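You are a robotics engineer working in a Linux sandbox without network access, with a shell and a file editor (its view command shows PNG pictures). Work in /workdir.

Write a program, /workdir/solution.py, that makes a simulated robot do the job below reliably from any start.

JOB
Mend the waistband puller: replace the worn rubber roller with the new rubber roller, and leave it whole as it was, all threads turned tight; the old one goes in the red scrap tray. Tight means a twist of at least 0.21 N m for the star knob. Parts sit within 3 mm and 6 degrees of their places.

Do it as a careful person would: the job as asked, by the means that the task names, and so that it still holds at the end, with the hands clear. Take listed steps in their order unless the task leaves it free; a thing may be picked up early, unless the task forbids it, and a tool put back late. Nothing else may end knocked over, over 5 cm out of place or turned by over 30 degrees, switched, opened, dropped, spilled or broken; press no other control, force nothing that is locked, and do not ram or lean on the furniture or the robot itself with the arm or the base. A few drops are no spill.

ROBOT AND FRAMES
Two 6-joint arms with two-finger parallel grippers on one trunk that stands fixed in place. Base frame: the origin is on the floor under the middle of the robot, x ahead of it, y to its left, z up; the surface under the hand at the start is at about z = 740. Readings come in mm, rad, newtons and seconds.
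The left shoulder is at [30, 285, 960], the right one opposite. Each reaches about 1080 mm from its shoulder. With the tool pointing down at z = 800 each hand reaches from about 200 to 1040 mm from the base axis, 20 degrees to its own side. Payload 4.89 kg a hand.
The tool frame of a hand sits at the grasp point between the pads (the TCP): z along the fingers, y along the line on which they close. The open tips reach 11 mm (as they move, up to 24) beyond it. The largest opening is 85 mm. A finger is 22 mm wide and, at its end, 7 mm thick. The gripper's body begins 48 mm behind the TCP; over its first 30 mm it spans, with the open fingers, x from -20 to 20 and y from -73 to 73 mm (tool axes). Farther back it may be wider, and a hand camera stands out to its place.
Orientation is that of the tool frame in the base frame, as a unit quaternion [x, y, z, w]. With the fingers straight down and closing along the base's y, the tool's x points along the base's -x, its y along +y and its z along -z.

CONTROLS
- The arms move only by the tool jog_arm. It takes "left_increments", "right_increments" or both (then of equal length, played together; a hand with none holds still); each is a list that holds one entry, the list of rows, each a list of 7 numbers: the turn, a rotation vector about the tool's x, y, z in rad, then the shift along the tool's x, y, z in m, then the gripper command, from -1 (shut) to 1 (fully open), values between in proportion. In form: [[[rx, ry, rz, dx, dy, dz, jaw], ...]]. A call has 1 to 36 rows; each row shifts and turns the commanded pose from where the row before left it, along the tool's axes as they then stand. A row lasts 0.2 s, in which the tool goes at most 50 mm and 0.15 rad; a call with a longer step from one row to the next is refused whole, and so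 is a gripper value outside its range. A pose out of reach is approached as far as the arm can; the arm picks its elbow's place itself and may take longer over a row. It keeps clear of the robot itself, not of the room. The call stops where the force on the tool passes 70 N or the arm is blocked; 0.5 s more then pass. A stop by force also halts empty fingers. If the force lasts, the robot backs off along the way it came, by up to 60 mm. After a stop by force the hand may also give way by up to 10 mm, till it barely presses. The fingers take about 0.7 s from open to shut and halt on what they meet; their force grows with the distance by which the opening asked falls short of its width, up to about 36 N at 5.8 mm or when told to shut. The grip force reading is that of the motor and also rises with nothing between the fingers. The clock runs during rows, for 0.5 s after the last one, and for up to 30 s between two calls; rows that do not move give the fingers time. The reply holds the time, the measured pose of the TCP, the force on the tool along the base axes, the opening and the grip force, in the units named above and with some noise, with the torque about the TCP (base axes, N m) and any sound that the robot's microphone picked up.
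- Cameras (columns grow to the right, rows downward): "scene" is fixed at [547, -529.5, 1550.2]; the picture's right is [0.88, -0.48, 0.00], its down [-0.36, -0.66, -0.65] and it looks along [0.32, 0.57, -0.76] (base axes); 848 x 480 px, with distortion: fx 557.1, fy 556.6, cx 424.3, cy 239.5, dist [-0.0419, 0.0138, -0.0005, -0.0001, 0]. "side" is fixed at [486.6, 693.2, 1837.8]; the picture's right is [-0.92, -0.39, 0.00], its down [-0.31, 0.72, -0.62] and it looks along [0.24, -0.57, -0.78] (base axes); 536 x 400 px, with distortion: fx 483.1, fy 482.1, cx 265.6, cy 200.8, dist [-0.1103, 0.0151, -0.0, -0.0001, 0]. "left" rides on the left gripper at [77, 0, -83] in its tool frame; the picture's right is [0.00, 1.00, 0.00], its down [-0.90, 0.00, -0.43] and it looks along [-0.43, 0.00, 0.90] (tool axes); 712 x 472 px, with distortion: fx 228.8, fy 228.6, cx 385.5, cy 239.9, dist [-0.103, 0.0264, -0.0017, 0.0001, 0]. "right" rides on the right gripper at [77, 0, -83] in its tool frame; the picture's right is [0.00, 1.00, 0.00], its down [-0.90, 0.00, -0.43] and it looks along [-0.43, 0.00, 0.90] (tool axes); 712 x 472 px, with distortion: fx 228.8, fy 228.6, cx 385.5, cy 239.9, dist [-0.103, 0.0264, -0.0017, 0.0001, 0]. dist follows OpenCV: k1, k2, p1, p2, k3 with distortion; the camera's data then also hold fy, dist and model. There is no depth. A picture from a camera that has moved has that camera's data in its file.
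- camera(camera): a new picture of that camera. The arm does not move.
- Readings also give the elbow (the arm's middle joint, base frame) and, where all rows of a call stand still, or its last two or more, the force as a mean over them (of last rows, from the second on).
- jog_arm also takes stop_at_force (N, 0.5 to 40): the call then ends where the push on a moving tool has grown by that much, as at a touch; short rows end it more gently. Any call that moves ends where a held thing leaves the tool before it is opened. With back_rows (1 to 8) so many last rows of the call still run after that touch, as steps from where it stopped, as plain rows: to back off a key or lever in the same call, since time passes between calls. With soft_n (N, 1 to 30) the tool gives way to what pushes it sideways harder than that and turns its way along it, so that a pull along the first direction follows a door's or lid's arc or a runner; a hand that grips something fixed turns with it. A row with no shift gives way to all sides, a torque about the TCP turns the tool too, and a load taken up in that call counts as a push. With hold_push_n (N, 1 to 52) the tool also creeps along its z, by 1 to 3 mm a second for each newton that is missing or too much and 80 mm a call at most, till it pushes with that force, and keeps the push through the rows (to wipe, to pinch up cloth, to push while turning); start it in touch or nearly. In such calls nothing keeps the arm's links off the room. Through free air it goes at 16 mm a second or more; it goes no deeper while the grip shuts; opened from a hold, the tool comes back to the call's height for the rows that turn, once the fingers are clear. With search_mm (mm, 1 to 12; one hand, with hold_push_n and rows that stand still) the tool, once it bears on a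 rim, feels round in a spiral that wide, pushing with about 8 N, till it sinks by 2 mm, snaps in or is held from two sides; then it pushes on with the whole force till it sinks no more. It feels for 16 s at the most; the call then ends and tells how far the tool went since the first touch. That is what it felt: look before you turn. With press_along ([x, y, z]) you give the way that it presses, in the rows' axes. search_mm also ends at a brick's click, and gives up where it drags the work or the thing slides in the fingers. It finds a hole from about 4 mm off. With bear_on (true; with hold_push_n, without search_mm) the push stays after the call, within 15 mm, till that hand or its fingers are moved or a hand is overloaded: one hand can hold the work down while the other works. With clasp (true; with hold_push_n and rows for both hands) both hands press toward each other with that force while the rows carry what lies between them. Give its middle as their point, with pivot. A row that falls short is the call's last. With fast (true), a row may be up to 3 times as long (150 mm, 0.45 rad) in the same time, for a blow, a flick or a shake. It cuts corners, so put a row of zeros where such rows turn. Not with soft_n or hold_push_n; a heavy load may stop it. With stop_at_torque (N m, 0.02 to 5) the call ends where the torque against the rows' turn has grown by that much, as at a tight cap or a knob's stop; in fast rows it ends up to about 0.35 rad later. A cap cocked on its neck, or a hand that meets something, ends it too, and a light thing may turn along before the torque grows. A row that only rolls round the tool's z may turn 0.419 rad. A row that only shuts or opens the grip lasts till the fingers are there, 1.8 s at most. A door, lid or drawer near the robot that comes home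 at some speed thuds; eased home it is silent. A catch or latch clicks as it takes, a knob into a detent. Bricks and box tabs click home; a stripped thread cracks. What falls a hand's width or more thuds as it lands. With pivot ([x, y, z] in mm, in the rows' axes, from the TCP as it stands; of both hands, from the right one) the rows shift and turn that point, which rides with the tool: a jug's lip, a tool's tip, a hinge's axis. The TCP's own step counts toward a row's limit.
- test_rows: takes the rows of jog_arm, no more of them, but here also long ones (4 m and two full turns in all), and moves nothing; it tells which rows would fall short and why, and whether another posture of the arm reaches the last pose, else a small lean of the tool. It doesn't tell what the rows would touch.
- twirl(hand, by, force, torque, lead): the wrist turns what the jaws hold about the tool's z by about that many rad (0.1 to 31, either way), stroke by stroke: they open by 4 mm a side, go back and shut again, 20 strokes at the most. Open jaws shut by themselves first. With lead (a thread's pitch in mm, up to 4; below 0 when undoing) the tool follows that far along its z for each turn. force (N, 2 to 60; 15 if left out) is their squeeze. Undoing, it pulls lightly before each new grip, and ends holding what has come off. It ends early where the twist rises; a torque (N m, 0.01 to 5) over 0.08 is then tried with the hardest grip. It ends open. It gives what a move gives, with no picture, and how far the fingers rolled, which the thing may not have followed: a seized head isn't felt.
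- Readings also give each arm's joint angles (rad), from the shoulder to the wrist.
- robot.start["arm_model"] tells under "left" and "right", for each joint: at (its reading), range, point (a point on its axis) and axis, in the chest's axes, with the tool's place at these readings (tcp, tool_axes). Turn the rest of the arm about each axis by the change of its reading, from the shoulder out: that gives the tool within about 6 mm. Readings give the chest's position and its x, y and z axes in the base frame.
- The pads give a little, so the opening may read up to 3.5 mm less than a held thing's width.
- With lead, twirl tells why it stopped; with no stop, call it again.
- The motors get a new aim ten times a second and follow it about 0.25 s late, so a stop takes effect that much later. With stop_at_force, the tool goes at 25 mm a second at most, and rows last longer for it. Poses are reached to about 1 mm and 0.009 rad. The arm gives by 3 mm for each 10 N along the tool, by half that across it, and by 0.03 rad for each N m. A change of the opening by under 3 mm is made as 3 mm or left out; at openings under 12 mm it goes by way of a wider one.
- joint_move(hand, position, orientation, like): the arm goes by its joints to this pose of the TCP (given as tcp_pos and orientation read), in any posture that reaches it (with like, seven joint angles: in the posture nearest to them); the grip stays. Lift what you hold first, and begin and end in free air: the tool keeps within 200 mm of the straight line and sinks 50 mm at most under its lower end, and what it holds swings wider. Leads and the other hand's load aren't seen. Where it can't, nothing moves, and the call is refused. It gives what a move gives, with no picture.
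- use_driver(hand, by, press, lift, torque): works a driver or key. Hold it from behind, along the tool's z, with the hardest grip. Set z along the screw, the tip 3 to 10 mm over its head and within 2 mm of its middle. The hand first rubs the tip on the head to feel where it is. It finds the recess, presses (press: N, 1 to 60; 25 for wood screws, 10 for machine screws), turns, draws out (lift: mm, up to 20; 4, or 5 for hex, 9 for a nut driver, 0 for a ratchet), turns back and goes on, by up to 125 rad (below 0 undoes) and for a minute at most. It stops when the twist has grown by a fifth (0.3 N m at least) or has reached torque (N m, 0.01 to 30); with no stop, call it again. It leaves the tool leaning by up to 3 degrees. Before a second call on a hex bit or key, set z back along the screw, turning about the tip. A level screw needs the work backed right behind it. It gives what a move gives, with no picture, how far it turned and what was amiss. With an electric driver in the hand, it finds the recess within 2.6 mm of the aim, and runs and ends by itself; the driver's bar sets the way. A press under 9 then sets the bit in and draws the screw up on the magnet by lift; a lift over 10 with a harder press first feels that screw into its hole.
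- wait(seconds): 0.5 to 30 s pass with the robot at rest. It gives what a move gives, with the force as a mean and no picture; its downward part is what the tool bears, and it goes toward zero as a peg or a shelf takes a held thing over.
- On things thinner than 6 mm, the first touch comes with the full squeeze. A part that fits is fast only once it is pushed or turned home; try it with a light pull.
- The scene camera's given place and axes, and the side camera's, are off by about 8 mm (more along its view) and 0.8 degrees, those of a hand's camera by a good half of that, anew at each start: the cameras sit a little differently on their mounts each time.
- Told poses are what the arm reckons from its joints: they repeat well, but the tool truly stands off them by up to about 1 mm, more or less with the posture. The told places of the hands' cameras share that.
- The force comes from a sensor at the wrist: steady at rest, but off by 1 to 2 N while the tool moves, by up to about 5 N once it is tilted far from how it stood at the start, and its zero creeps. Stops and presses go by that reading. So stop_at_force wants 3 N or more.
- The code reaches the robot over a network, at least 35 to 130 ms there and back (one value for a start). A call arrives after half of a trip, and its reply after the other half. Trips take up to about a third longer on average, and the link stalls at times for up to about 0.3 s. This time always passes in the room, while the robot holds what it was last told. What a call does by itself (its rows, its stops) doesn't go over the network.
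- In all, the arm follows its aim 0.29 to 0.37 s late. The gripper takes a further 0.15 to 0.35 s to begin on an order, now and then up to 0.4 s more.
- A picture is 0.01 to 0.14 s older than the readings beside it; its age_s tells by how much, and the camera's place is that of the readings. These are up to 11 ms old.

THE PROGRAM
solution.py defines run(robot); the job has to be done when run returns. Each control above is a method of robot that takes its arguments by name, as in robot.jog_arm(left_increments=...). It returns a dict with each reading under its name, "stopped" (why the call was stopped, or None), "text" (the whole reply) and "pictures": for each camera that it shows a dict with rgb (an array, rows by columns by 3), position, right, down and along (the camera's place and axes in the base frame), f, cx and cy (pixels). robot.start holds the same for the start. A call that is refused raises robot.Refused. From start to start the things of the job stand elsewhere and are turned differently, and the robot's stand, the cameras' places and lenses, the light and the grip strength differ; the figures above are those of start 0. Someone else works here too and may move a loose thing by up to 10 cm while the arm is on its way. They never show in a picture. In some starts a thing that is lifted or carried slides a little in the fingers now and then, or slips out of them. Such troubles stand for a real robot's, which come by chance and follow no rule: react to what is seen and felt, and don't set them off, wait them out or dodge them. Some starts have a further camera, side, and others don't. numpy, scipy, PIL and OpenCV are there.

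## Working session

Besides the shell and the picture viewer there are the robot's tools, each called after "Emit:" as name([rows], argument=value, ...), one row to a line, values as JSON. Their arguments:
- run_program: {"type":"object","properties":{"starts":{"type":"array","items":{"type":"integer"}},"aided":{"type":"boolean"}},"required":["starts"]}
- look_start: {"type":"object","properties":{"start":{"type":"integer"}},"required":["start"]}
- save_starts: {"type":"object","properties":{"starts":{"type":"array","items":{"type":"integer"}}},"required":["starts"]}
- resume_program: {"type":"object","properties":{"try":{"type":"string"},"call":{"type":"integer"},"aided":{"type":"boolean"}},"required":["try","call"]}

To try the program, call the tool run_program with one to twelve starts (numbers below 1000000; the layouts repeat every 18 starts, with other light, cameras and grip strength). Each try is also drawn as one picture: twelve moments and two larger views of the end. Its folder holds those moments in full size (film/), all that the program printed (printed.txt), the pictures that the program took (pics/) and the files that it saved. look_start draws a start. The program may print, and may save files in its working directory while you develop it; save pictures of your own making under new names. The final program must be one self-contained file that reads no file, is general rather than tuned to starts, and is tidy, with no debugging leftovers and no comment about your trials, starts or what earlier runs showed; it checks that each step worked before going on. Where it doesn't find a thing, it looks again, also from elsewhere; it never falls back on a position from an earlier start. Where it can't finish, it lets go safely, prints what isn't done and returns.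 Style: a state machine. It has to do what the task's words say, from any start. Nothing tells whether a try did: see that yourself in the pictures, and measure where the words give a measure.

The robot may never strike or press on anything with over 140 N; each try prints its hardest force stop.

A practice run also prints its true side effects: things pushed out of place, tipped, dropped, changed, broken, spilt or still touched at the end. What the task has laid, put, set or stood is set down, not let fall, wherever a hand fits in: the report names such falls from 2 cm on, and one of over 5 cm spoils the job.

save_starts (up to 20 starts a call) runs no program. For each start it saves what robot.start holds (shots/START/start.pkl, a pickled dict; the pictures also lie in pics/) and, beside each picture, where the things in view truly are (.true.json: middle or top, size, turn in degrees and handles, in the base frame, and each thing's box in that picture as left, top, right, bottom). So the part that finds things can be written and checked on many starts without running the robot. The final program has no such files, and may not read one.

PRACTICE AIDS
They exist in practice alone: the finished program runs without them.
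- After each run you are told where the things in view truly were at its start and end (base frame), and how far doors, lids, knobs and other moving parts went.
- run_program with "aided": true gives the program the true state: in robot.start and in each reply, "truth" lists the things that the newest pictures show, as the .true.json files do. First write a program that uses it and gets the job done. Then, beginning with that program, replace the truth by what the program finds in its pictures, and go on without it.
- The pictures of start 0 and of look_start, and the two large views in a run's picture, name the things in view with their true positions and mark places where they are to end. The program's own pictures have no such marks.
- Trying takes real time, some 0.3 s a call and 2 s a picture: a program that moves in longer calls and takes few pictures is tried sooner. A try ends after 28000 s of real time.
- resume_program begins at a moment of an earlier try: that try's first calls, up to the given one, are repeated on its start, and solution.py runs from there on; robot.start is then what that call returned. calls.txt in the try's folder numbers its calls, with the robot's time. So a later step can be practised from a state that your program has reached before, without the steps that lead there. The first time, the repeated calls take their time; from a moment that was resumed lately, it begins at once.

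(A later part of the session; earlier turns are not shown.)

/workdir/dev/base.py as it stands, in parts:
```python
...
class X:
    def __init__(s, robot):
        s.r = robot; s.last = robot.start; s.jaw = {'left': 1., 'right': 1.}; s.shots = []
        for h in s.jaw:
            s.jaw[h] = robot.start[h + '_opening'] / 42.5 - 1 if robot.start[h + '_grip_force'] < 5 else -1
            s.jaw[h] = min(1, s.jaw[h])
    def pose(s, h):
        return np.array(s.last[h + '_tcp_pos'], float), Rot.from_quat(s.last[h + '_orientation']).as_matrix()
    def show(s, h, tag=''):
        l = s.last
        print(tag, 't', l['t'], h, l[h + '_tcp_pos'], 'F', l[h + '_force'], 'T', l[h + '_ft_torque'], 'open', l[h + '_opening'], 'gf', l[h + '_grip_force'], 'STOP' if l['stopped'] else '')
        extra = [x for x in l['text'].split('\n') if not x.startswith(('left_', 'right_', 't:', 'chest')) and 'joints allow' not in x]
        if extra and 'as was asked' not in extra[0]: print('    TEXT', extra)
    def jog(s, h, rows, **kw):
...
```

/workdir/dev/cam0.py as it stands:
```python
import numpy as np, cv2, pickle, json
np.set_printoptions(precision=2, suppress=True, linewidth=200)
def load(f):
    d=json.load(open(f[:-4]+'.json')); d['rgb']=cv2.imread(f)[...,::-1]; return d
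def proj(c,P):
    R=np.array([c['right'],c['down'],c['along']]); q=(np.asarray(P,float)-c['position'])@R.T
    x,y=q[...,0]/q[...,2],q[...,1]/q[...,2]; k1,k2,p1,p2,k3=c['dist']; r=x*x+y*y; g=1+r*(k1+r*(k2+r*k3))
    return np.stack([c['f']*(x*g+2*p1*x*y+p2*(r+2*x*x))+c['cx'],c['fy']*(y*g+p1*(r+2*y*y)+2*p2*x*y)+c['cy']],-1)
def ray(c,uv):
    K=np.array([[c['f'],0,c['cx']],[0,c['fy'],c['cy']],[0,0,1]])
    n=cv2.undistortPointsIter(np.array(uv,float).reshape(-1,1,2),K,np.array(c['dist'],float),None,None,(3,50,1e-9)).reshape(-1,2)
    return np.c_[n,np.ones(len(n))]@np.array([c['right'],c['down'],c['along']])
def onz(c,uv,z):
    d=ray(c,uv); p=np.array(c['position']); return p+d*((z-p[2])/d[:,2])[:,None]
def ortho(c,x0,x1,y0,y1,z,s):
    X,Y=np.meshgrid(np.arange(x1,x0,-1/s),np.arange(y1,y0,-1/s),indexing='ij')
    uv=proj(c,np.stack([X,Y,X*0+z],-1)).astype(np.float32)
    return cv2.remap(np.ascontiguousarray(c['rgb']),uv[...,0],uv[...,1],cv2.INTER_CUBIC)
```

View /workdir/v/a.png

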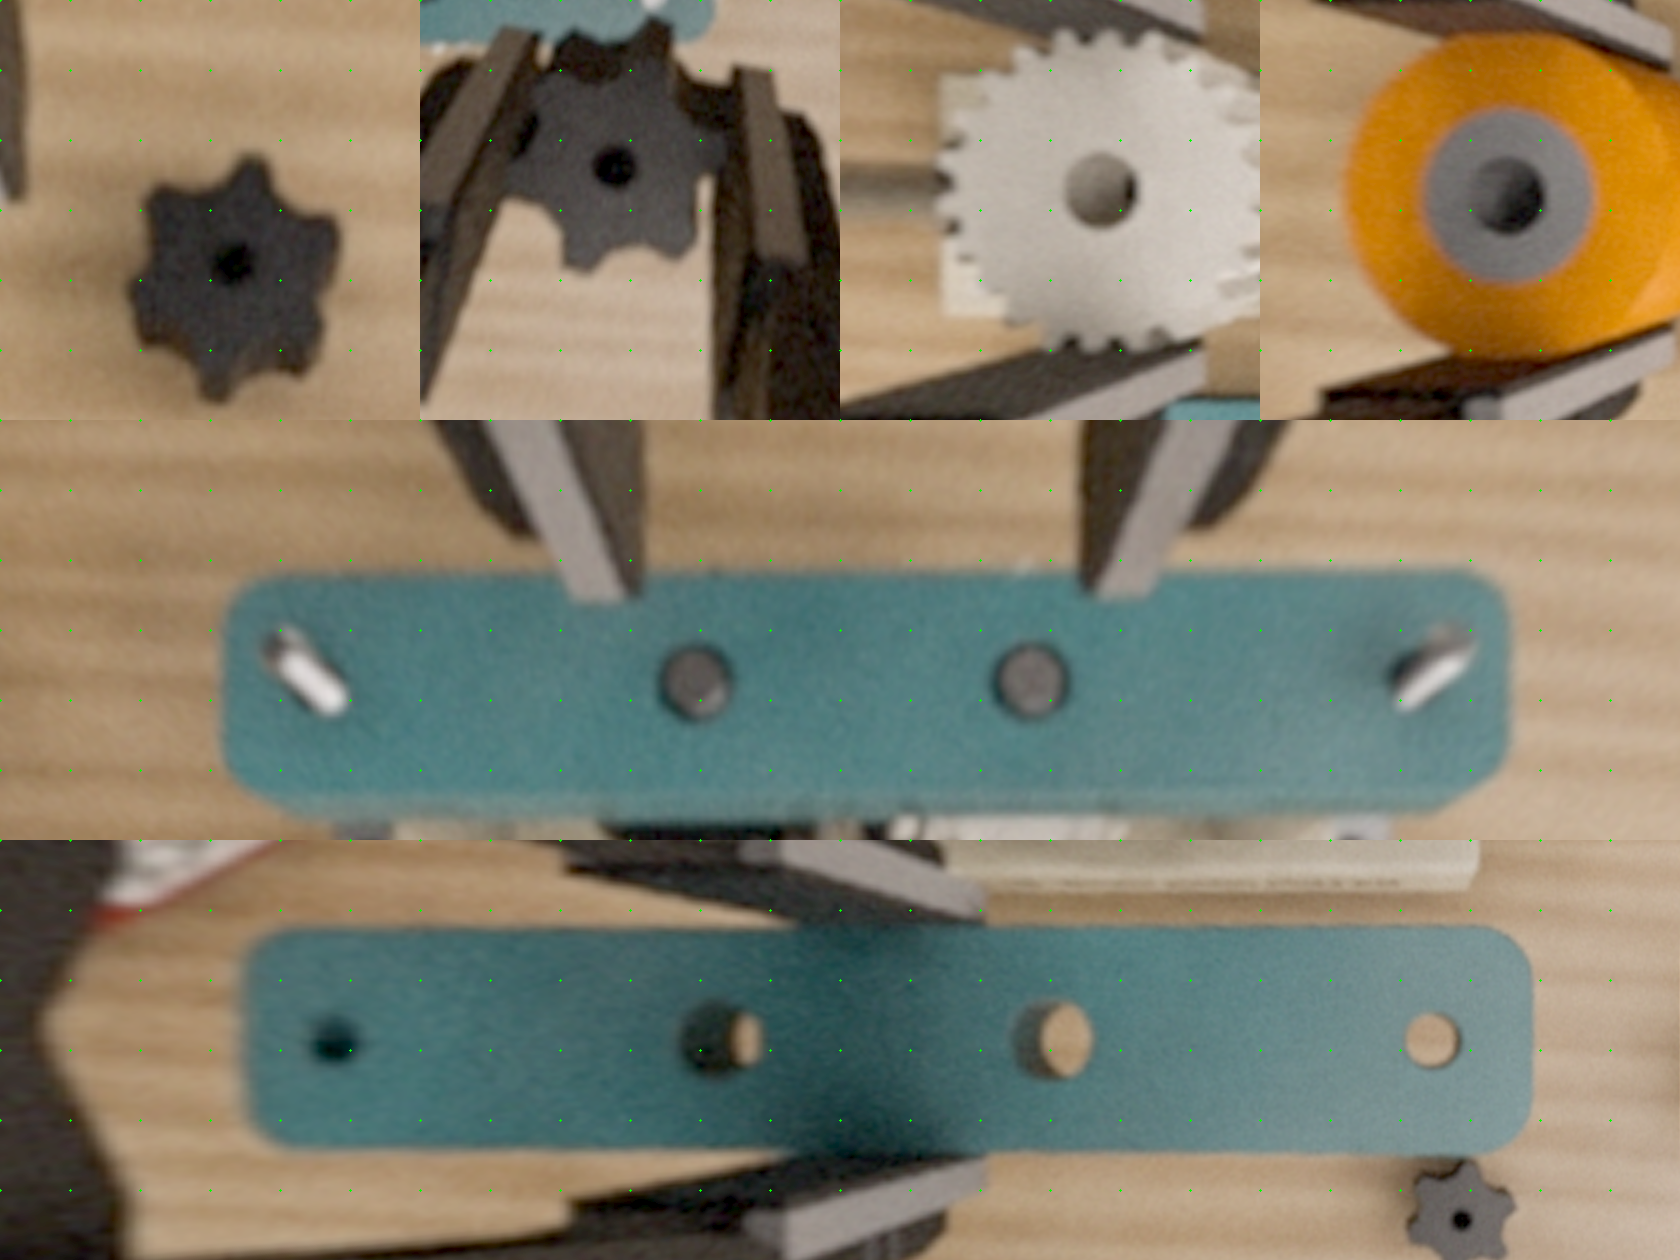

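```bash
cd /workdir; python3 - <<'EOF'
import sys; sys.path.insert(0,'dev')
from cam0 import *
from scipy.spatial.transform import Rotation as Rot
def vert(c,o,u,w,h0,h1,s):
    # vertical plane through o, horizontal axis u
    Z,U=np.meshgrid(np.arange(h1,h0,-1/s),np.arange(-w,w,1/s),indexing='ij')
    P=np.array(o,float)+U[...,None]*np.array(u,float)+Z[...,None]*np.array([0,0,1.])
    uv=proj(c,P).astype(np.float32)
    im=cv2.remap(np.ascontiguousarray(c['rgb']),uv[...,0],uv[...,1],cv2.INTER_CUBIC)
    return (255*(im/255.)**0.55).astype(np.uint8)
def crop(f,P,r,s):
    c=load(f); u,v=proj(c,P).astype(int); im=c['rgb'][v-r:v+r,u-r:u+r]
    return cv2.resize((255*(im/255.)**0.55).astype(np.uint8),(s,s),interpolation=cv2.INTER_CUBIC)
a=[crop('runs/002_start2/pics/016_right.png',[820,-77,832],45,420),crop('runs/002_start2/pics/009_right.png',[820,77,832],45,420),crop('runs/002_start2/pics/023_right.png',[820,-77,832],40,420),crop('runs/003_start2/pics/005_right.png',[820,-77,832],55,420)]
# hand from the scene cameras, rectified to the vertical plane through the TCP
b=[]
for i,h,cam in ((7,'left','scene'),(1,'left','scene'),(5,'left','scene'),(11,'right','scene')):
    s=pickle.load(open(f'shots/{i}/start.pkl','rb')); c=s['pictures'][cam]
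    im=vert(c,s[h+'_tcp_pos'],[1,0,0],140,-30,250,1.5).copy()
    for x in range(0,420,30):
        for y in range(15,420,30): cv2.circle(im,(x,y),1,(0,255,0),-1)
    cv2.circle(im,(210,375),3,(255,0,0),-1); b.append(im[:420,:420])
cv2.imwrite('v/a.png',np.vstack([np.hstack(a),np.hstack(b)])[...,::-1])
EOF
```

```text
Traceback (most recent call last):
  File "<stdin>", line 14, in <module>
  File "<stdin>", line 13, in crop
cv2.error: OpenCV(4.12.0) /io/opencv/modules/imgproc/src/resize.cpp:4208: error: (-215:Assertion failed) !ssize.empty() in function 'resize'
```

View /workdir/v/a.png

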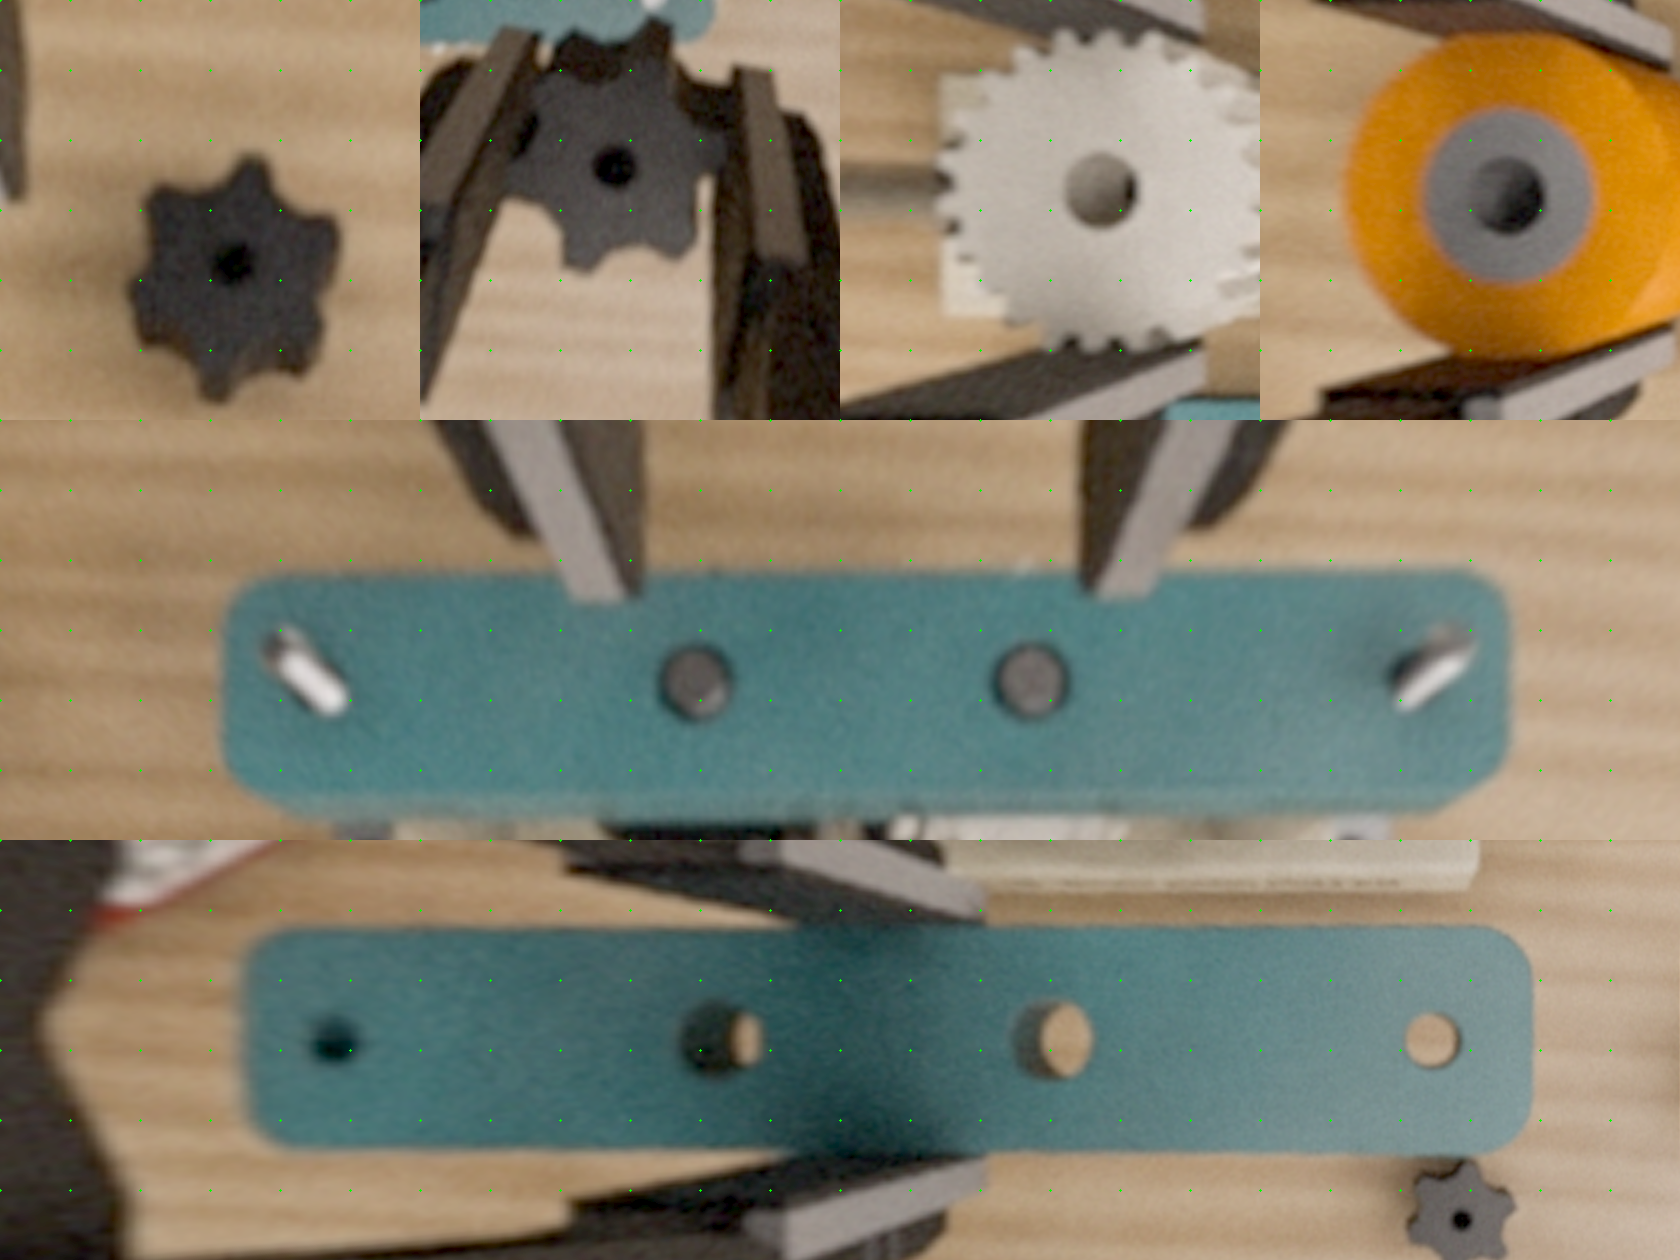

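```bash
cd /workdir; rm v/a.png; python3 - <<'EOF'
import sys; sys.path.insert(0,'dev')
from cam0 import *
def vert(c,o,u,w,h0,h1,s):
    Z,U=np.meshgrid(np.arange(h1,h0,-1/s),np.arange(-w,w,1/s),indexing='ij')
    P=np.array(o,float)+U[...,None]*np.array(u,float)+Z[...,None]*np.array([0,0,1.])
    uv=proj(c,P).astype(np.float32)
    im=cv2.remap(np.ascontiguousarray(c['rgb']),uv[...,0],uv[...,1],cv2.INTER_CUBIC)
    return (255*(im/255.)**0.55).astype(np.uint8)
def crop(f,P,r,s):
    c=load(f); u,v=proj(c,P); im=cv2.getRectSubPix(np.ascontiguousarray(c['rgb']),(2*r,2*r),(float(u),float(v)))
    return cv2.resize((255*(im/255.)**0.5).astype(np.uint8),(s,s),interpolation=cv2.INTER_CUBIC)
a=[crop('runs/002_start2/pics/016_right.png',[820,-77,832],45,350),crop('runs/002_start2/pics/009_right.png',[820,77,832],45,350),crop('shots/11/pics/000_scene.png',[870,-177,832],22,350),crop('runs/005_start2/pics/069_right.png',[690,90,750],30,350)]
b=[]
for i,h,cam in ((7,'left','scene'),(1,'left','scene'),(5,'left','scene'),(11,'right','scene')):
    s=pickle.load(open(f'shots/{i}/start.pkl','rb')); c=s['pictures'][cam]
    im=vert(c,s[h+'_tcp_pos'],[1,0,0],140,-40,240,1.25).copy()
    for x in range(0,350,25):
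        for y in range(0,350,25): cv2.circle(im,(x,y),1,(0,255,0),-1)
    cv2.circle(im,(175,300),3,(255,0,0),-1); b.append(im[:350,:350])
cv2.imwrite('v/a.png',np.vstack([np.hstack(a),np.hstack(b)])[...,::-1])
EOF
```

```text
(no output)
```

View /workdir/v/a.png

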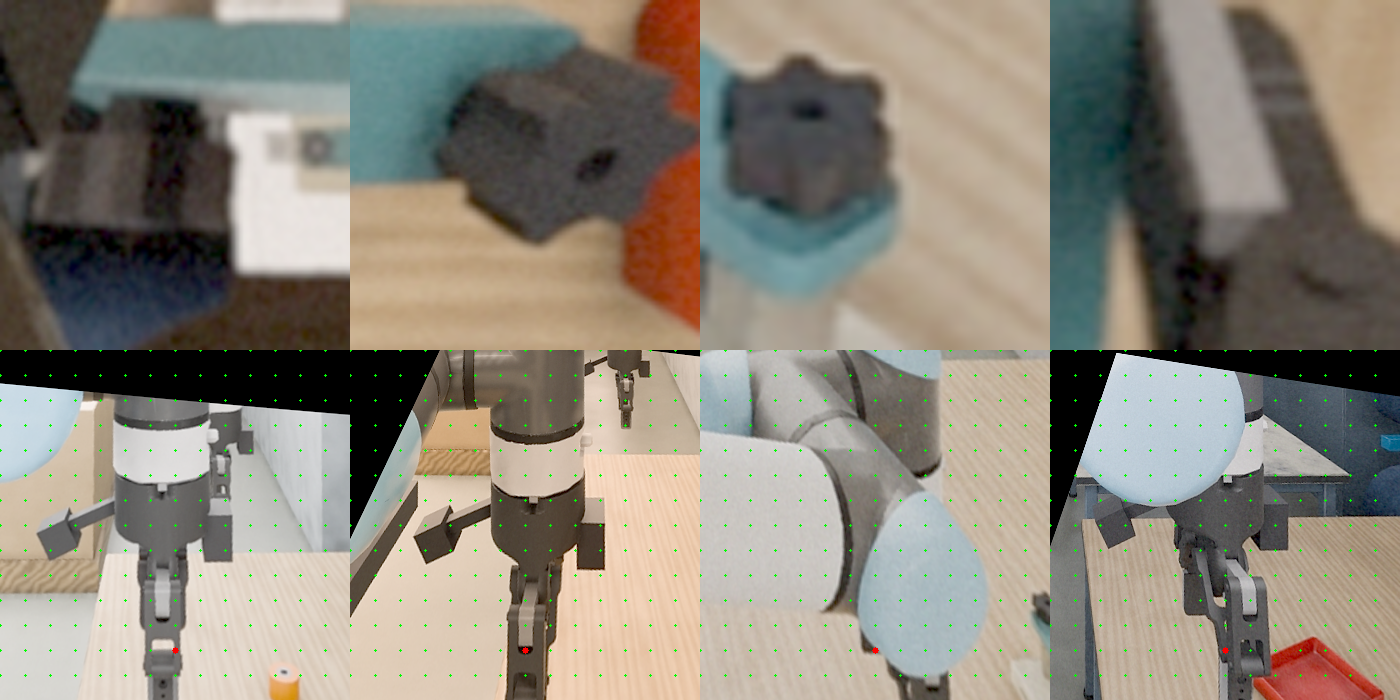

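```bash
cd /workdir; python3 - <<'EOF'
import sys; sys.path.insert(0,'dev')
from cam0 import *
def patch(c,P,r=1):
    u,v=np.round(proj(c,P)).astype(int); return np.median(c['rgb'][v-r:v+r+1,u-r:u+r+1].reshape(-1,3),0)
for i in range(18):
    s=pickle.load(open(f'shots/{i}/start.pkl','rb')); out=[]
    for cam in ('scene','left','right'):
        c=s['pictures'][cam]
        if cam=='scene':
            im=ortho(c,600,950,-350,350,740,.3)
        else:
            p=s[cam+'_tcp_pos']; im=ortho(c,480,p[0]+60,p[1]-200,p[1]+200,740,.3)
        px=im.reshape(-1,3); out.append('%s %s %s %s'%(cam[0],np.percentile(px,15,axis=0).astype(int),np.median(px,0).astype(int),np.percentile(px,85,axis=0).astype(int)))
    print(i,*out)
c=load('runs/006_start2/pics/097_right.png')
def show(f,pts):
    im=cv2.imread(f)[...,::-1].astype(float); im=cv2.GaussianBlur(im,(0,0),1)
    print(f[5:],'table',np.median(im[:200].reshape(-1,3),0).astype(int),*['%s %s'%(k,im[150+int(y/1.7),240+int(x/1.7)].astype(int)) for k,(x,y) in pts.items()])
show('runs/006_start2/pics/097_right.png',dict(gear=(215,150),ortop=(430,140),orside=(400,110),base=(200,360),plate=(340,355)))
show('runs/006_start2/pics/091_right.png',dict(gear=(200,200),gear2=(240,265),worn=(240,95),base=(190,50),plate=(380,130),knob=(430,262)))
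show('runs/006_start2/pics/107_right.png',dict(worn=(180,260),wornside=(240,150),hub=(210,260),base=(240,70)))
show('runs/006_start2/pics/130_right.png',dict(orange=(180,260),side=(240,150),ortop=(240,305),hub=(210,260),base=(240,70)))
EOF
```

```text
0 s [123  78  49] [156 123  88] [168 136 102] l [145 114  79] [155 126  93] [164 138 107] r [165 131  94] [173 140 106] [179 148 117]
1 s [156  72  48] [211 156 113] [222 170 130] l [193 157 117] [199 166 129] [205 174 140] r [154 137 114] [160 145 125] [165 153 136]
2 s [111  78  51] [144 113  80] [160 131  99] l [141 106  68] [156 123  87] [169 138 107] r [160 129  98] [168 139 112] [175 149 125]
3 s [74 63 51] [162 150 117] [183 187 194] l [177 145 108] [184 154 119] [190 162 129] r [166 141 105] [172 148 113] [177 155 121]
4 s [110  79  52] [137 106  72] [150 120  86] l [141 112  83] [154 130 102] [162 141 115] r [168 134 102] [175 143 112] [181 150 121]
5 s [119  89  64] [154 134 110] [165 147 141] l [191 160 126] [197 170 139] [204 180 153] r [181 161 135] [186 168 145] [190 174 153]
6 s [108  74  53] [181 141 102] [194 159 123] l [153 121  85] [160 130  96] [166 138 105] r [154 121  89] [160 130  98] [166 137 107]
7 s [164 120  96] [194 170 148] [205 184 164] l [173 159 140] [178 166 149] [182 172 156] r [194 175 153] [199 181 161] [204 188 169]
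8 s [99 70 60] [163 138 111] [182 158 139] l [198 167 132] [206 178 147] [214 190 164] r [177 149 122] [184 159 135] [190 169 147]
9 s [112  81  53] [139 112  78] [159 133 102] l [173 138  96] [183 150 111] [192 162 126] r [173 144 112] [181 155 127] [189 165 141]
10 s [70 52 37] [163 139 100] [177 157 121] l [211 174 127] [219 185 140] [226 194 151] r [169 139 104] [175 147 113] [180 153 122]
11 s [42 27 24] [138 111  88] [152 129 108] l [143 123  97] [155 138 115] [167 152 134] r [163 145 122] [170 155 135] [178 164 146]
12 s [123  95  66] [152 123  89] [163 137 103] l [144 120  96] [150 128 106] [155 135 114] r [175 148 114] [183 157 125] [189 165 135]
13 s [87 57 38] [128 103  70] [142 120  88] l [159 132  98] [166 141 109] [172 149 119] r [169 142 110] [176 152 122] [183 161 134]
14 s [124  91  62] [154 129  93] [165 143 109] l [157 129  93] [163 136 102] [168 143 110] r [178 153 113] [186 163 124] [192 172 135]
15 s [117  80  47] [151 119  77] [165 135  95] l [177 134  88] [187 145 101] [195 156 115] r [180 148 110] [187 158 122] [194 167 133]
16 s [135 106  83] [167 144 120] [179 161 142] l [203 178 146] [211 189 160] [218 199 173] r [218 203 184] [226 213 196] [232 221 207]
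17 s [136 103  71] [162 138 106] [173 152 122] l [171 148 120] [176 155 129] [181 162 136] r [203 165 130] [211 174 141] [217 183 150]
006_start2/pics/097_right.png table [174 139 105] gear [195 185 175] ortop [208 114  44] orside [94 36  1] base [85 69 50] plate [ 61 101 102]
006_start2/pics/091_right.png table [174 140 108] gear [174 162 149] gear2 [155 143 129] worn [47 44 48] base [164 145 121] plate [ 63 104 105] knob [27 25 24]
006_start2/pics/107_right.png table [163 131 101] worn [23 22 26] wornside [45 45 53] hub [55 52 50] base [154 139 115]
006_start2/pics/130_right.png table [158 128  99] orange [98 41  0] side [182  88   1] ortop [119  52   0] hub [53 49 48] base [149 133 110]
```

```bash
cd /workdir; df -h . | tail -1; python3 - <<'EOF'
import sys; sys.path.insert(0,'dev')
from cam0 import *
c=load('runs/006_start2/pics/118_right.png')
im=ortho(c,770,870,-130,130,764,5); im=(255*(im/255.)**0.7).astype(np.uint8)
for x in range(0,1300,50):
    for y in range(0,500,50): cv2.circle(im,(x,y),1,(0,255,0),-1)
c=load('runs/002_start2/pics/000_left.png')
from scipy.spatial.transform import Rotation as Rot
# finger outline: rectify onto the plane tool x = +11
outs=[]
for f,tcp,xx in (('runs/002_start2/pics/019_right.png',[719.8,-195.9,859.9],11),('runs/006_start2/pics/124_right.png',None,11),('runs/002_start2/pics/034_right.png',[719.9,-195.8,900.2],11)):
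    c=load(f)
    R=np.array([c['right'],c['down'],c['along']]); M=np.array([[0,1,0],[-.903,0,-.4296],[-.4296,0,.903]]); T=(M.T@R)
    o=np.array(c['position'])-np.array([76.9,-.8,-84.1])@T
    Z,Y=np.meshgrid(np.arange(30,-80,-1/4),np.arange(-5,103.3,1/4),indexing='ij')
    P=o+np.stack([Z*0+xx,Y,Z],-1)@T
    uv=proj(c,P).astype(np.float32); w=cv2.remap(np.ascontiguousarray(c['rgb']),uv[...,0],uv[...,1],cv2.INTER_CUBIC); w=(255*(w/255.)**0.5).astype(np.uint8)
    for x in range(20,433,40):
        for y in range(0,440,40): cv2.circle(w,(x,y),1,(0,255,0),-1)
    cv2.circle(w,(20,120),3,(255,0,0),-1); outs.append(w[:,:433])
b=np.hstack(outs); cv2.imwrite('v/a.png',np.vstack([im[:,:1299],b])[...,::-1])
EOF
```

```text
/dev/vda        252G  1.6G   80G   2% /
```

View /workdir/v/a.png

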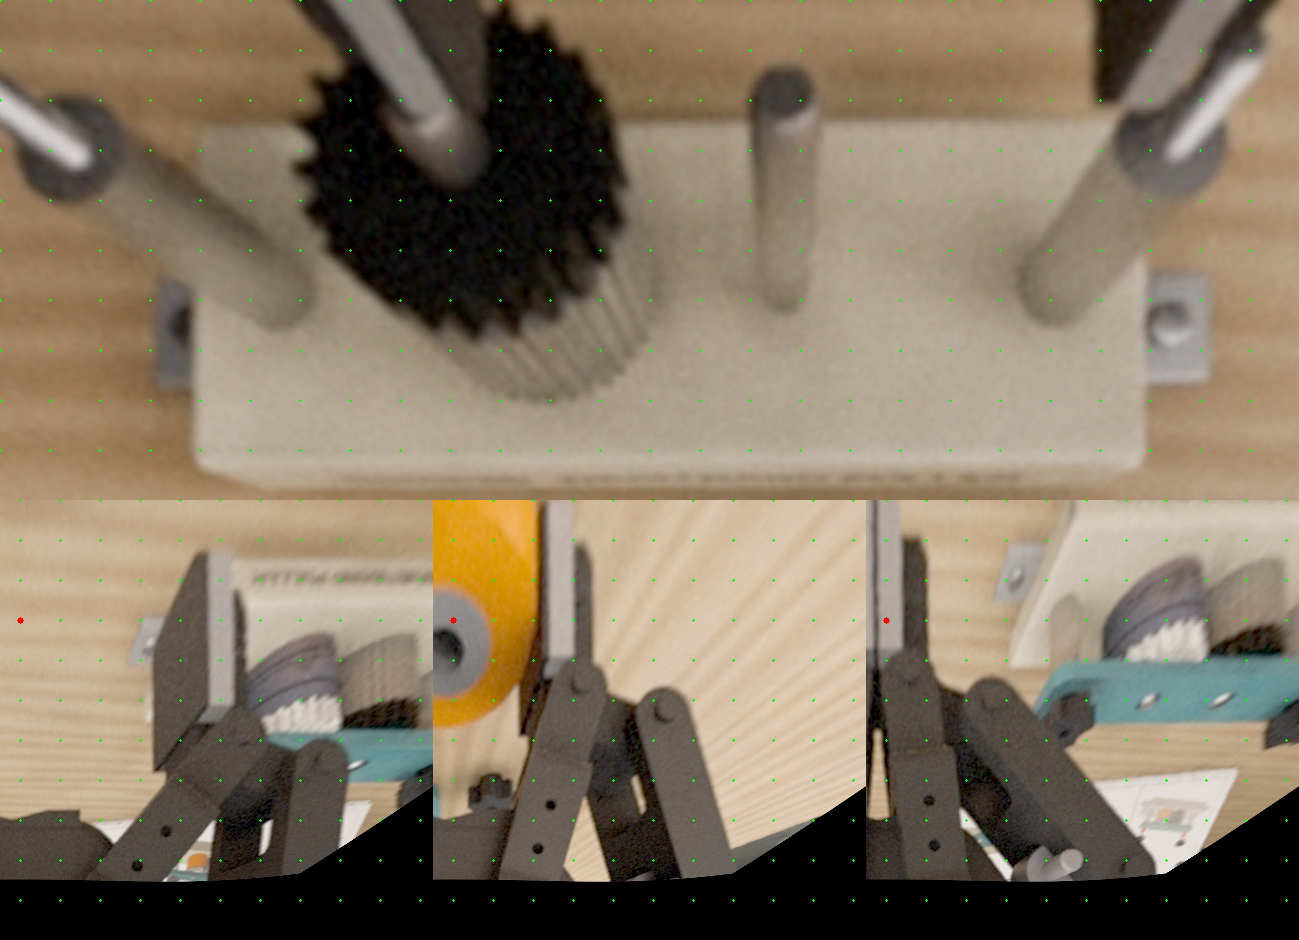

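```bash
mkdir -p /workdir/src; cd /workdir; cat > src/10_head.py <<'EOF'
"""Mend the waistband puller: swap its worn rubber roller for the new one.

The puller is taken apart from the top (two star knobs, bearing plate, nylon gear, worn roller)
and put together again in the reverse order. Every part goes through the same states:

    plan -> approach -> grip -> [unscrew] -> lift -> carry -> put -> [screw] -> verify

A state that finds something amiss raises Trouble; the machine then frees the hand, searches for
the part and plans anew. Lengths are in mm, angles in rad, forces in N, all in the base frame.
"""
from dataclasses import dataclass, field, replace

import cv2
import numpy as np
from scipy.optimize import least_squares
from scipy.spatial.transform import Rotation

UP = np.array([0.0, 0.0, 1.0])
TABLE_GUESS = 740.0

# The puller: distances from its middle along the plate, and heights over the table.
SHAFT_AT, STUD_AT = 23.5, 77.0
BASE_TOP, ROLLER_TOP, POST_TOP, PLATE_TOP, KNOB_TOP = 24.0, 60.0, 73.0, 83.0, 102.0
SHAFT_TOP, STUD_TOP = 83.5, 93.0
THREAD_PITCH, THREAD_TURNS = 1.0, 6.0
TIGHT, TIGHTEN_TO = 0.21, 0.32  # N m

TRAVEL_HEIGHT = 142.0  # of the TCP over the table, so that a held part clears the knobs


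class Trouble(Exception):
    """A step did not work out as it should."""


def turn(vector):
    return Rotation.from_rotvec(vector).as_matrix()


def about_z(angle):
    c, s = np.cos(angle), np.sin(angle)
    return np.array([[c, -s, 0.0], [s, c, 0.0], [0.0, 0.0, 1.0]])


def about_y(angle):
    c, s = np.cos(angle), np.sin(angle)
    return np.array([[c, 0.0, s], [0.0, 1.0, 0.0], [-s, 0.0, c]])


def wrap(angle, period=2 * np.pi):
    return (angle + period / 2) % period - period / 2


def heading(vector):
    return float(np.arctan2(vector[1], vector[0]))


def apart(a, b):
    """The distance between two points as seen from above."""
    return float(np.hypot(a[0] - b[0], a[1] - b[1]))


@dataclass(frozen=True)
class Place:
    """Where a thing is: its middle and its axes (as columns)."""
    pos: np.ndarray
    axes: np.ndarray

    @staticmethod
    def level(pos, yaw):
        return Place(np.array(pos, float), about_z(yaw))

    @property
    def yaw(self):
        return heading(self.axes[:, 0])

    @property
    def lean(self):
        return float(np.arccos(np.clip(self.axes[2, 2], -1, 1)))

    def points(self, local):
        return self.pos + np.asarray(local, float) @ self.axes.T

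    def then(self, local):
        """The place that is given relative to this one."""
        return Place(self.points(local.pos), self.axes @ local.axes)

    def local(self, other):
        """The other place, relative to this one."""
        return Place((other.pos - self.pos) @ self.axes, self.axes.T @ other.axes)


@dataclass(frozen=True)
class Pose:
    """A hand pose with a level closing line. The camera faces yaw; the fingers lean that way by tilt."""
    pos: np.ndarray
    yaw: float = 0.0
    tilt: float = 0.0

    @property
    def place(self):
        return Place(self.pos, about_z(self.yaw) @ about_y(np.pi - self.tilt))

    def shifted(self, shift):
        return replace(self, pos=self.pos + shift)

    def at_height(self, z):
        return self.shifted(UP * (z - self.pos[2]))

    def toward(self, other, share):
        return Pose(self.pos + share * (other.pos - self.pos), self.yaw + share * (other.yaw - self.yaw),
                    self.tilt + share * (other.tilt - self.tilt))


EOF
cat > src/20_shapes.py <<'EOF'
# ------------------------------------------------------------------------------------------ shapes

def ring(radius, count=36):
    angles = np.arange(count) * 2 * np.pi / count
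    return radius * np.c_[np.cos(angles), np.sin(angles)]


def oblong(length, width, corner):
    arcs = ring(corner, 16)
    return np.vstack([arcs + (sx * (length / 2 - corner), sy * (width / 2 - corner))
                      for sx in (-1, 1) for sy in (-1, 1)])


def prism(outline, low, high):
    return np.vstack([np.c_[outline, np.full(len(outline), z)] for z in (low, high)])


def spokes(count, root, root_width, tip, tip_width, low, high):
    """A star with an even count of points, as bars through its middle."""
    bar = np.array([(sx * r, sy * w / 2) for r, w in ((root, root_width), (tip, tip_width))
                    for sx in (-1, 1) for sy in (-1, 1)])
    return [prism(bar, low, high) @ about_z(k * 2 * np.pi / count).T for k in range(count // 2)]


@dataclass(frozen=True)
class Kind:
    """A sort of thing. Its own frame lies in its middle, with z up and x along its length."""
    colour: str
    length: float
    width: float
    height: float
    pieces: list               # convex bodies that make up its outline
    period: float = 0.0        # the turn about z after which it looks the same; 0 if it is round
    hub: float = 0.0           # radius of a disc of another colour on its faces
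    tips_over: float = 0.0     # how far over its foot the fingertips end when they grip it
    reversible: bool = True    # both faces are alike


KNOB = Kind("black", 31, 31, 19, [prism(ring(11.3), -4, 9.5), prism(ring(10), -9.5, -4)]
            + spokes(6, 10, 7.5, 15.4, 3.6, -4, 9.5), period=np.pi / 3, tips_over=3, reversible=False)
PLATE = Kind("teal", 182, 32, 10, [prism(oblong(182, 32, 8), -5, 5)], period=np.pi, tips_over=1.8)
GEAR = Kind("white", 46, 46, 12, [prism(ring(20.5), -6, 6)] + spokes(22, 20, 3.6, 23, 2, -6, 6),
            period=np.pi / 11, tips_over=2)
WORN = Kind("slate", 46, 46, 36, [prism(ring(23), -18, 18)], hub=12, tips_over=7)
NEW = replace(WORN, colour="orange")
TRAY = Kind("red", 138, 108, 30, [prism(oblong(138, 108, 8), -15, 15)], period=np.pi)
TRAY_FLOOR = 4.0
CARD_WIDTH, CARD_HEIGHT, CARD_RUN, CARD_DEPTH = 420.0, 265.0, 134.0, 193.0


@dataclass
class Part:
    """A loose part, and where it belongs in the puller."""
    name: str
    kind: Kind
    along: float               # its seat along the puller ...
    foot: float                # ... and over the table
    pin_top: float             # the top of the pin that it goes onto
    where: str = "seat"        # "seat", "loose", "hand", "tray"
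    place: Place = None
    seat_yaw: float = 0.0      # its turn in its seat, relative to the puller
    threaded: bool = False

    def seat(self, puller, raised=0.0):
        return puller.then(Place.level((self.along, 0, self.foot + self.kind.height / 2 + raised), self.seat_yaw))


def tip_reach(opening):
    """How far the fingertips reach beyond the TCP; they swing on 57.5 mm links."""
    return np.sqrt(57.5 ** 2 - (opening / 2 - 5.5) ** 2) - 33


def box(xs, ys, zs):
    return np.array([(x, y, z) for x in xs for y in ys for z in zs], float)


def finger_pieces(opening):
    """The two fingers and their links as convex bodies in the tool frame."""
    pad, tip = opening / 2, tip_reach(opening)
    one = [box((-11, 11), (pad, pad + 7), (tip - 38, tip)),
           box((-8, 8), (pad, pad + 10), (tip - 38, tip - 6)),
           np.vstack([box((-19, 19), (pad - 1, pad + 13), (tip - 40,)), box((-19, 19), (5, 21), (-85,))]),
           box((-14, 14), (pad, pad + 30), (tip - 58, tip - 44)),
           np.vstack([box((-14, 14), (pad + 19, pad + 32), (tip - 45,)), box((-14, 14), (25, 73), (-80,))])]
    return one + [piece * (1, -1, 1) for piece in one] + [box((-20, 20), (-25, 25), (-90, -50))]


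def hand_points(opening):
    """Points on the hand's outside, in the tool frame, close enough together to check clearances."""
    pad, tip = opening / 2, tip_reach(opening)
    finger = np.vstack([box(np.linspace(-11, 11, 5), (pad, pad + 7), (tip,)),
                        box((-11, 0, 11), (pad, pad + 10), np.arange(tip - 36, tip, 8)),
                        box((-19, -10, 0, 10, 19), np.linspace(pad, pad + 32, 5), (tip - 42,)),
                        box((-20, 0, 20), np.arange(3, 74, 10), (-50, -75))])
    wrist = [np.c_[ring(radius, 24), np.full(24, z)] for radius, z in ((40, -88), (42, -140), (60, -200), (60, -290))]
    camera = box(np.arange(45, 106, 6), np.arange(-15, 16, 6), (-77,))
    connector = box((-60, -50, -40), (-16, -8, 0, 8, 16), (-78,))
    return np.vstack([finger, finger * (1, -1, 1), *wrist, camera, connector])


def column(place, length, width, top, corner=0.0, shift=(0, 0)):
    """An obstacle that stands on the table, with a rounded oblong for its footprint."""
    return (*place.points((*shift, 0))[:2], place.yaw, length / 2 - corner, width / 2 - corner, corner, top)


def clearance(points, columns):
    """The least distance from the points to the columns; below 0 where one lies inside."""
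    x, y, yaw, half_length, half_width, corner, top = np.array(columns).T
    dx, dy = points[:, :1] - x, points[:, 1:2] - y
    u = np.abs(dx * np.cos(yaw) + dy * np.sin(yaw)) - half_length
    v = np.abs(dy * np.cos(yaw) - dx * np.sin(yaw)) - half_width
    beside = np.hypot(np.maximum(u, 0), np.maximum(v, 0)) + np.minimum(np.maximum(u, v), 0) - corner
    return float(np.maximum(beside, points[:, 2:] - top).min())


EOF
cat > src/40_arm.py <<'EOF'
# -------------------------------------------------------------------------------------------- arms

class Arm:
    """One arm. It keeps track of the commanded pose, so that moves can be given in the base frame."""
    ROW_TIME = 0.2
    GIVE = np.array([0.15, 0.15, 0.3])  # mm for each N, along the tool's axes

    def __init__(self, robot, side):
        self.robot, self.side, self.sign = robot, side, 1 if side == "left" else -1
        self.reply = robot.start
        model = robot.start["arm_model"][side]
        points, across = np.array(model["point"]), np.array(model["axis"][1])
        self.shoulder = points[0] + robot.start["chest position"]
        self.span = sum(np.linalg.norm(np.cross(points[b] - points[a], across)) for a, b in ((1, 3), (3, 4)))
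        self.offset = (points[6] - points[0]) @ across
        self.wrist = abs((points[6] - points[5]) @ model["axis"][5])
        self.tool = (model["tcp"] - points[5]) @ model["tool_axes"][2]
        self.roll_limit = model["range"][6][1]
        self.home = Pose(np.array([500.0, 400.0 * self.sign, 1030.0]))
        self.aim, self.force_zero = self.place, self.read("force")
        self.jaw = self.opening / 42.5 - 1
        self.mount = np.zeros(6)  # how its camera truly sits: a shift and a turn in the camera's axes
        self.puller = None        # where this arm, by its own reckoning, finds the puller

    def read(self, name):
        return np.array(self.reply[f"{self.side}_{name}"], float)

    @property
    def place(self):
        return Place(self.read("tcp_pos"), Rotation.from_quat(self.read("orientation")).as_matrix())

    @property
    def height(self):
        return self.read("tcp_pos")[2]

    @property
    def opening(self):
        return float(self.read("opening"))

    @property
    def pose(self):
        """The commanded pose."""
        axes = self.aim.axes
        yaw = heading(axes[:, 1]) - np.pi / 2
        return self.unwound(Pose(self.aim.pos, yaw, np.arctan2(axes[:, 2] @ about_z(yaw)[:, 0], -axes[2, 2])))

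    def posture(self, pose):
        """The arm's heading, the length that it has to spare, and the wrist's roll at this pose."""
        back, _, fingers = pose.place.axes.T
        wrist = pose.pos - self.tool * fingers - self.shoulder
        swing = heading(wrist) - np.arcsin(self.offset / max(np.hypot(*wrist[:2]), abs(self.offset)))
        across = about_z(swing)[:, 1]
        link = np.cross(fingers, across)
        link /= np.linalg.norm(link)
        spare = self.span - np.linalg.norm(np.cross(wrist - self.wrist * link, across))
        return swing, spare, np.arctan2(np.cross(link, back) @ fingers, -link @ back)

    def unwound(self, pose):
        """The same pose, with the yaw counted as the wrist gets there."""
        swing = self.posture(pose)[0]
        return replace(pose, yaw=swing + wrap(pose.yaw - swing))

    def spare(self, pose):
        """By how much the pose is within reach; below 0 if it is not."""
        _, spare, roll = self.posture(pose)
        on_its_side = self.sign * pose.pos[1] > -230
        return spare if on_its_side and abs(roll) < self.roll_limit - 0.12 else -1.0

    def play(self, places, still=2, **options):
        """Steps through the places, a row each. Returns why the robot stopped, if it did."""
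        rows = []
        for place in places:
            step = self.aim.local(place)
            rows.append([*Rotation.from_matrix(step.axes).as_rotvec(), *(step.pos / 1000), self.jaw])
            self.aim = place
        rows += [[0, 0, 0, 0, 0, 0, self.jaw]] * still
        for first in range(0, len(rows), 36):
            chunk = np.array(rows[first:first + 36], float).tolist()
            self.reply = self.robot.jog_arm(**{f"{self.side}_increments": [chunk]}, **options)
            if self.reply["stopped"]:
                self.take_aim()
                break
        return self.reply["stopped"]

    def take_aim(self):
        """Works out the commanded pose after a call in which the robot has changed it."""
        place, push = self.place, self.read("force") - self.force_zero
        give = self.GIVE * (push @ place.axes) if np.linalg.norm(push) > 3 else np.zeros(3)
        self.aim = Place(place.points(-give), place.axes)

    def go(self, pose, speed=160.0):
        """Moves straight through free air, easing in and out, and checks that the hand got there."""
        start, pose = self.pose, self.unwound(pose)
        angle = np.hypot(pose.yaw - start.yaw, pose.tilt - start.tilt)
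        count = int(max(np.linalg.norm(pose.pos - start.pos) / (speed * self.ROW_TIME), angle / 0.13) * np.pi / 2) + 1
        shares = (1 - np.cos(np.pi * np.arange(1, count + 1) / count)) / 2
        path = [start.toward(pose, share).place for share in shares]
        for attempt in range(5):
            stopped = self.play(path)
            if stopped:
                raise Trouble(f"the {self.side} arm stopped on its way ({stopped})")
            miss = self.aim.local(self.place)
            twist = Rotation.from_matrix(miss.axes).as_rotvec()
            if np.linalg.norm(miss.pos) < 1.3 and np.linalg.norm(twist) < 0.007:
                self.aim = self.aim.then(Place(0.3 * miss.pos, turn(0.3 * twist)))
                self.force_zero = self.read("force")
                return
            if attempt and (np.linalg.norm(miss.pos) > 20 or np.linalg.norm(twist) > 0.1):
                break
            if attempt:
                self.aim = self.place
            path = [pose.place]
        self.aim = self.place
        if np.linalg.norm(self.aim.pos - pose.pos) > 3:
            raise Trouble(f"the {self.side} arm falls short of its aim")

    def feel(self, height, force=5.0, speed=20.0):
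        """Moves straight up or down until it is at that height or meets a force. Tells whether it met one."""
        start = self.aim
        rise = height - start.pos[2]
        count = int(abs(rise) / (speed * self.ROW_TIME)) + 1
        path = [Place(start.pos + UP * rise * (k + 1) / count, start.axes) for k in range(count)]
        stopped = self.play(path, stop_at_force=force)
        if stopped and "as was asked" not in stopped:
            raise Trouble(f"the {self.side} arm stopped on its way ({stopped})")
        if stopped:
            self.aim = Place(np.r_[start.pos[:2], self.aim.pos[2]], start.axes)
        return bool(stopped)

    def set_opening(self, opening):
        """Opens the fingers that far; 0 shuts them with their whole force."""
        jaw = min(opening / 42.5 - 1, 1.0)
        if abs(jaw - self.jaw) > 0.01:
            self.jaw = jaw
            self.play([], still=3)

    def find_hole(self, push, width):
        """Presses a held part down on the top of its pin and feels round until it slides on."""
        self.play([], still=3, hold_push_n=push, search_mm=width, press_along=(-self.aim.axes[2]).tolist())
        self.take_aim()

    def twirl(self, **options):
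        """Turns what is between the fingers. Returns by how much, and why it stopped."""
        self.reply = self.robot.twirl(hand=self.side, **options)
        self.aim = self.place
        self.jaw = -1.0 if self.read("grip_force") > 5 else self.opening / 42.5 - 1
        return abs(float(self.reply.get("fingers rolled", 0))), self.reply["stopped"] or ""


EOF
```

```text
(no output)
```

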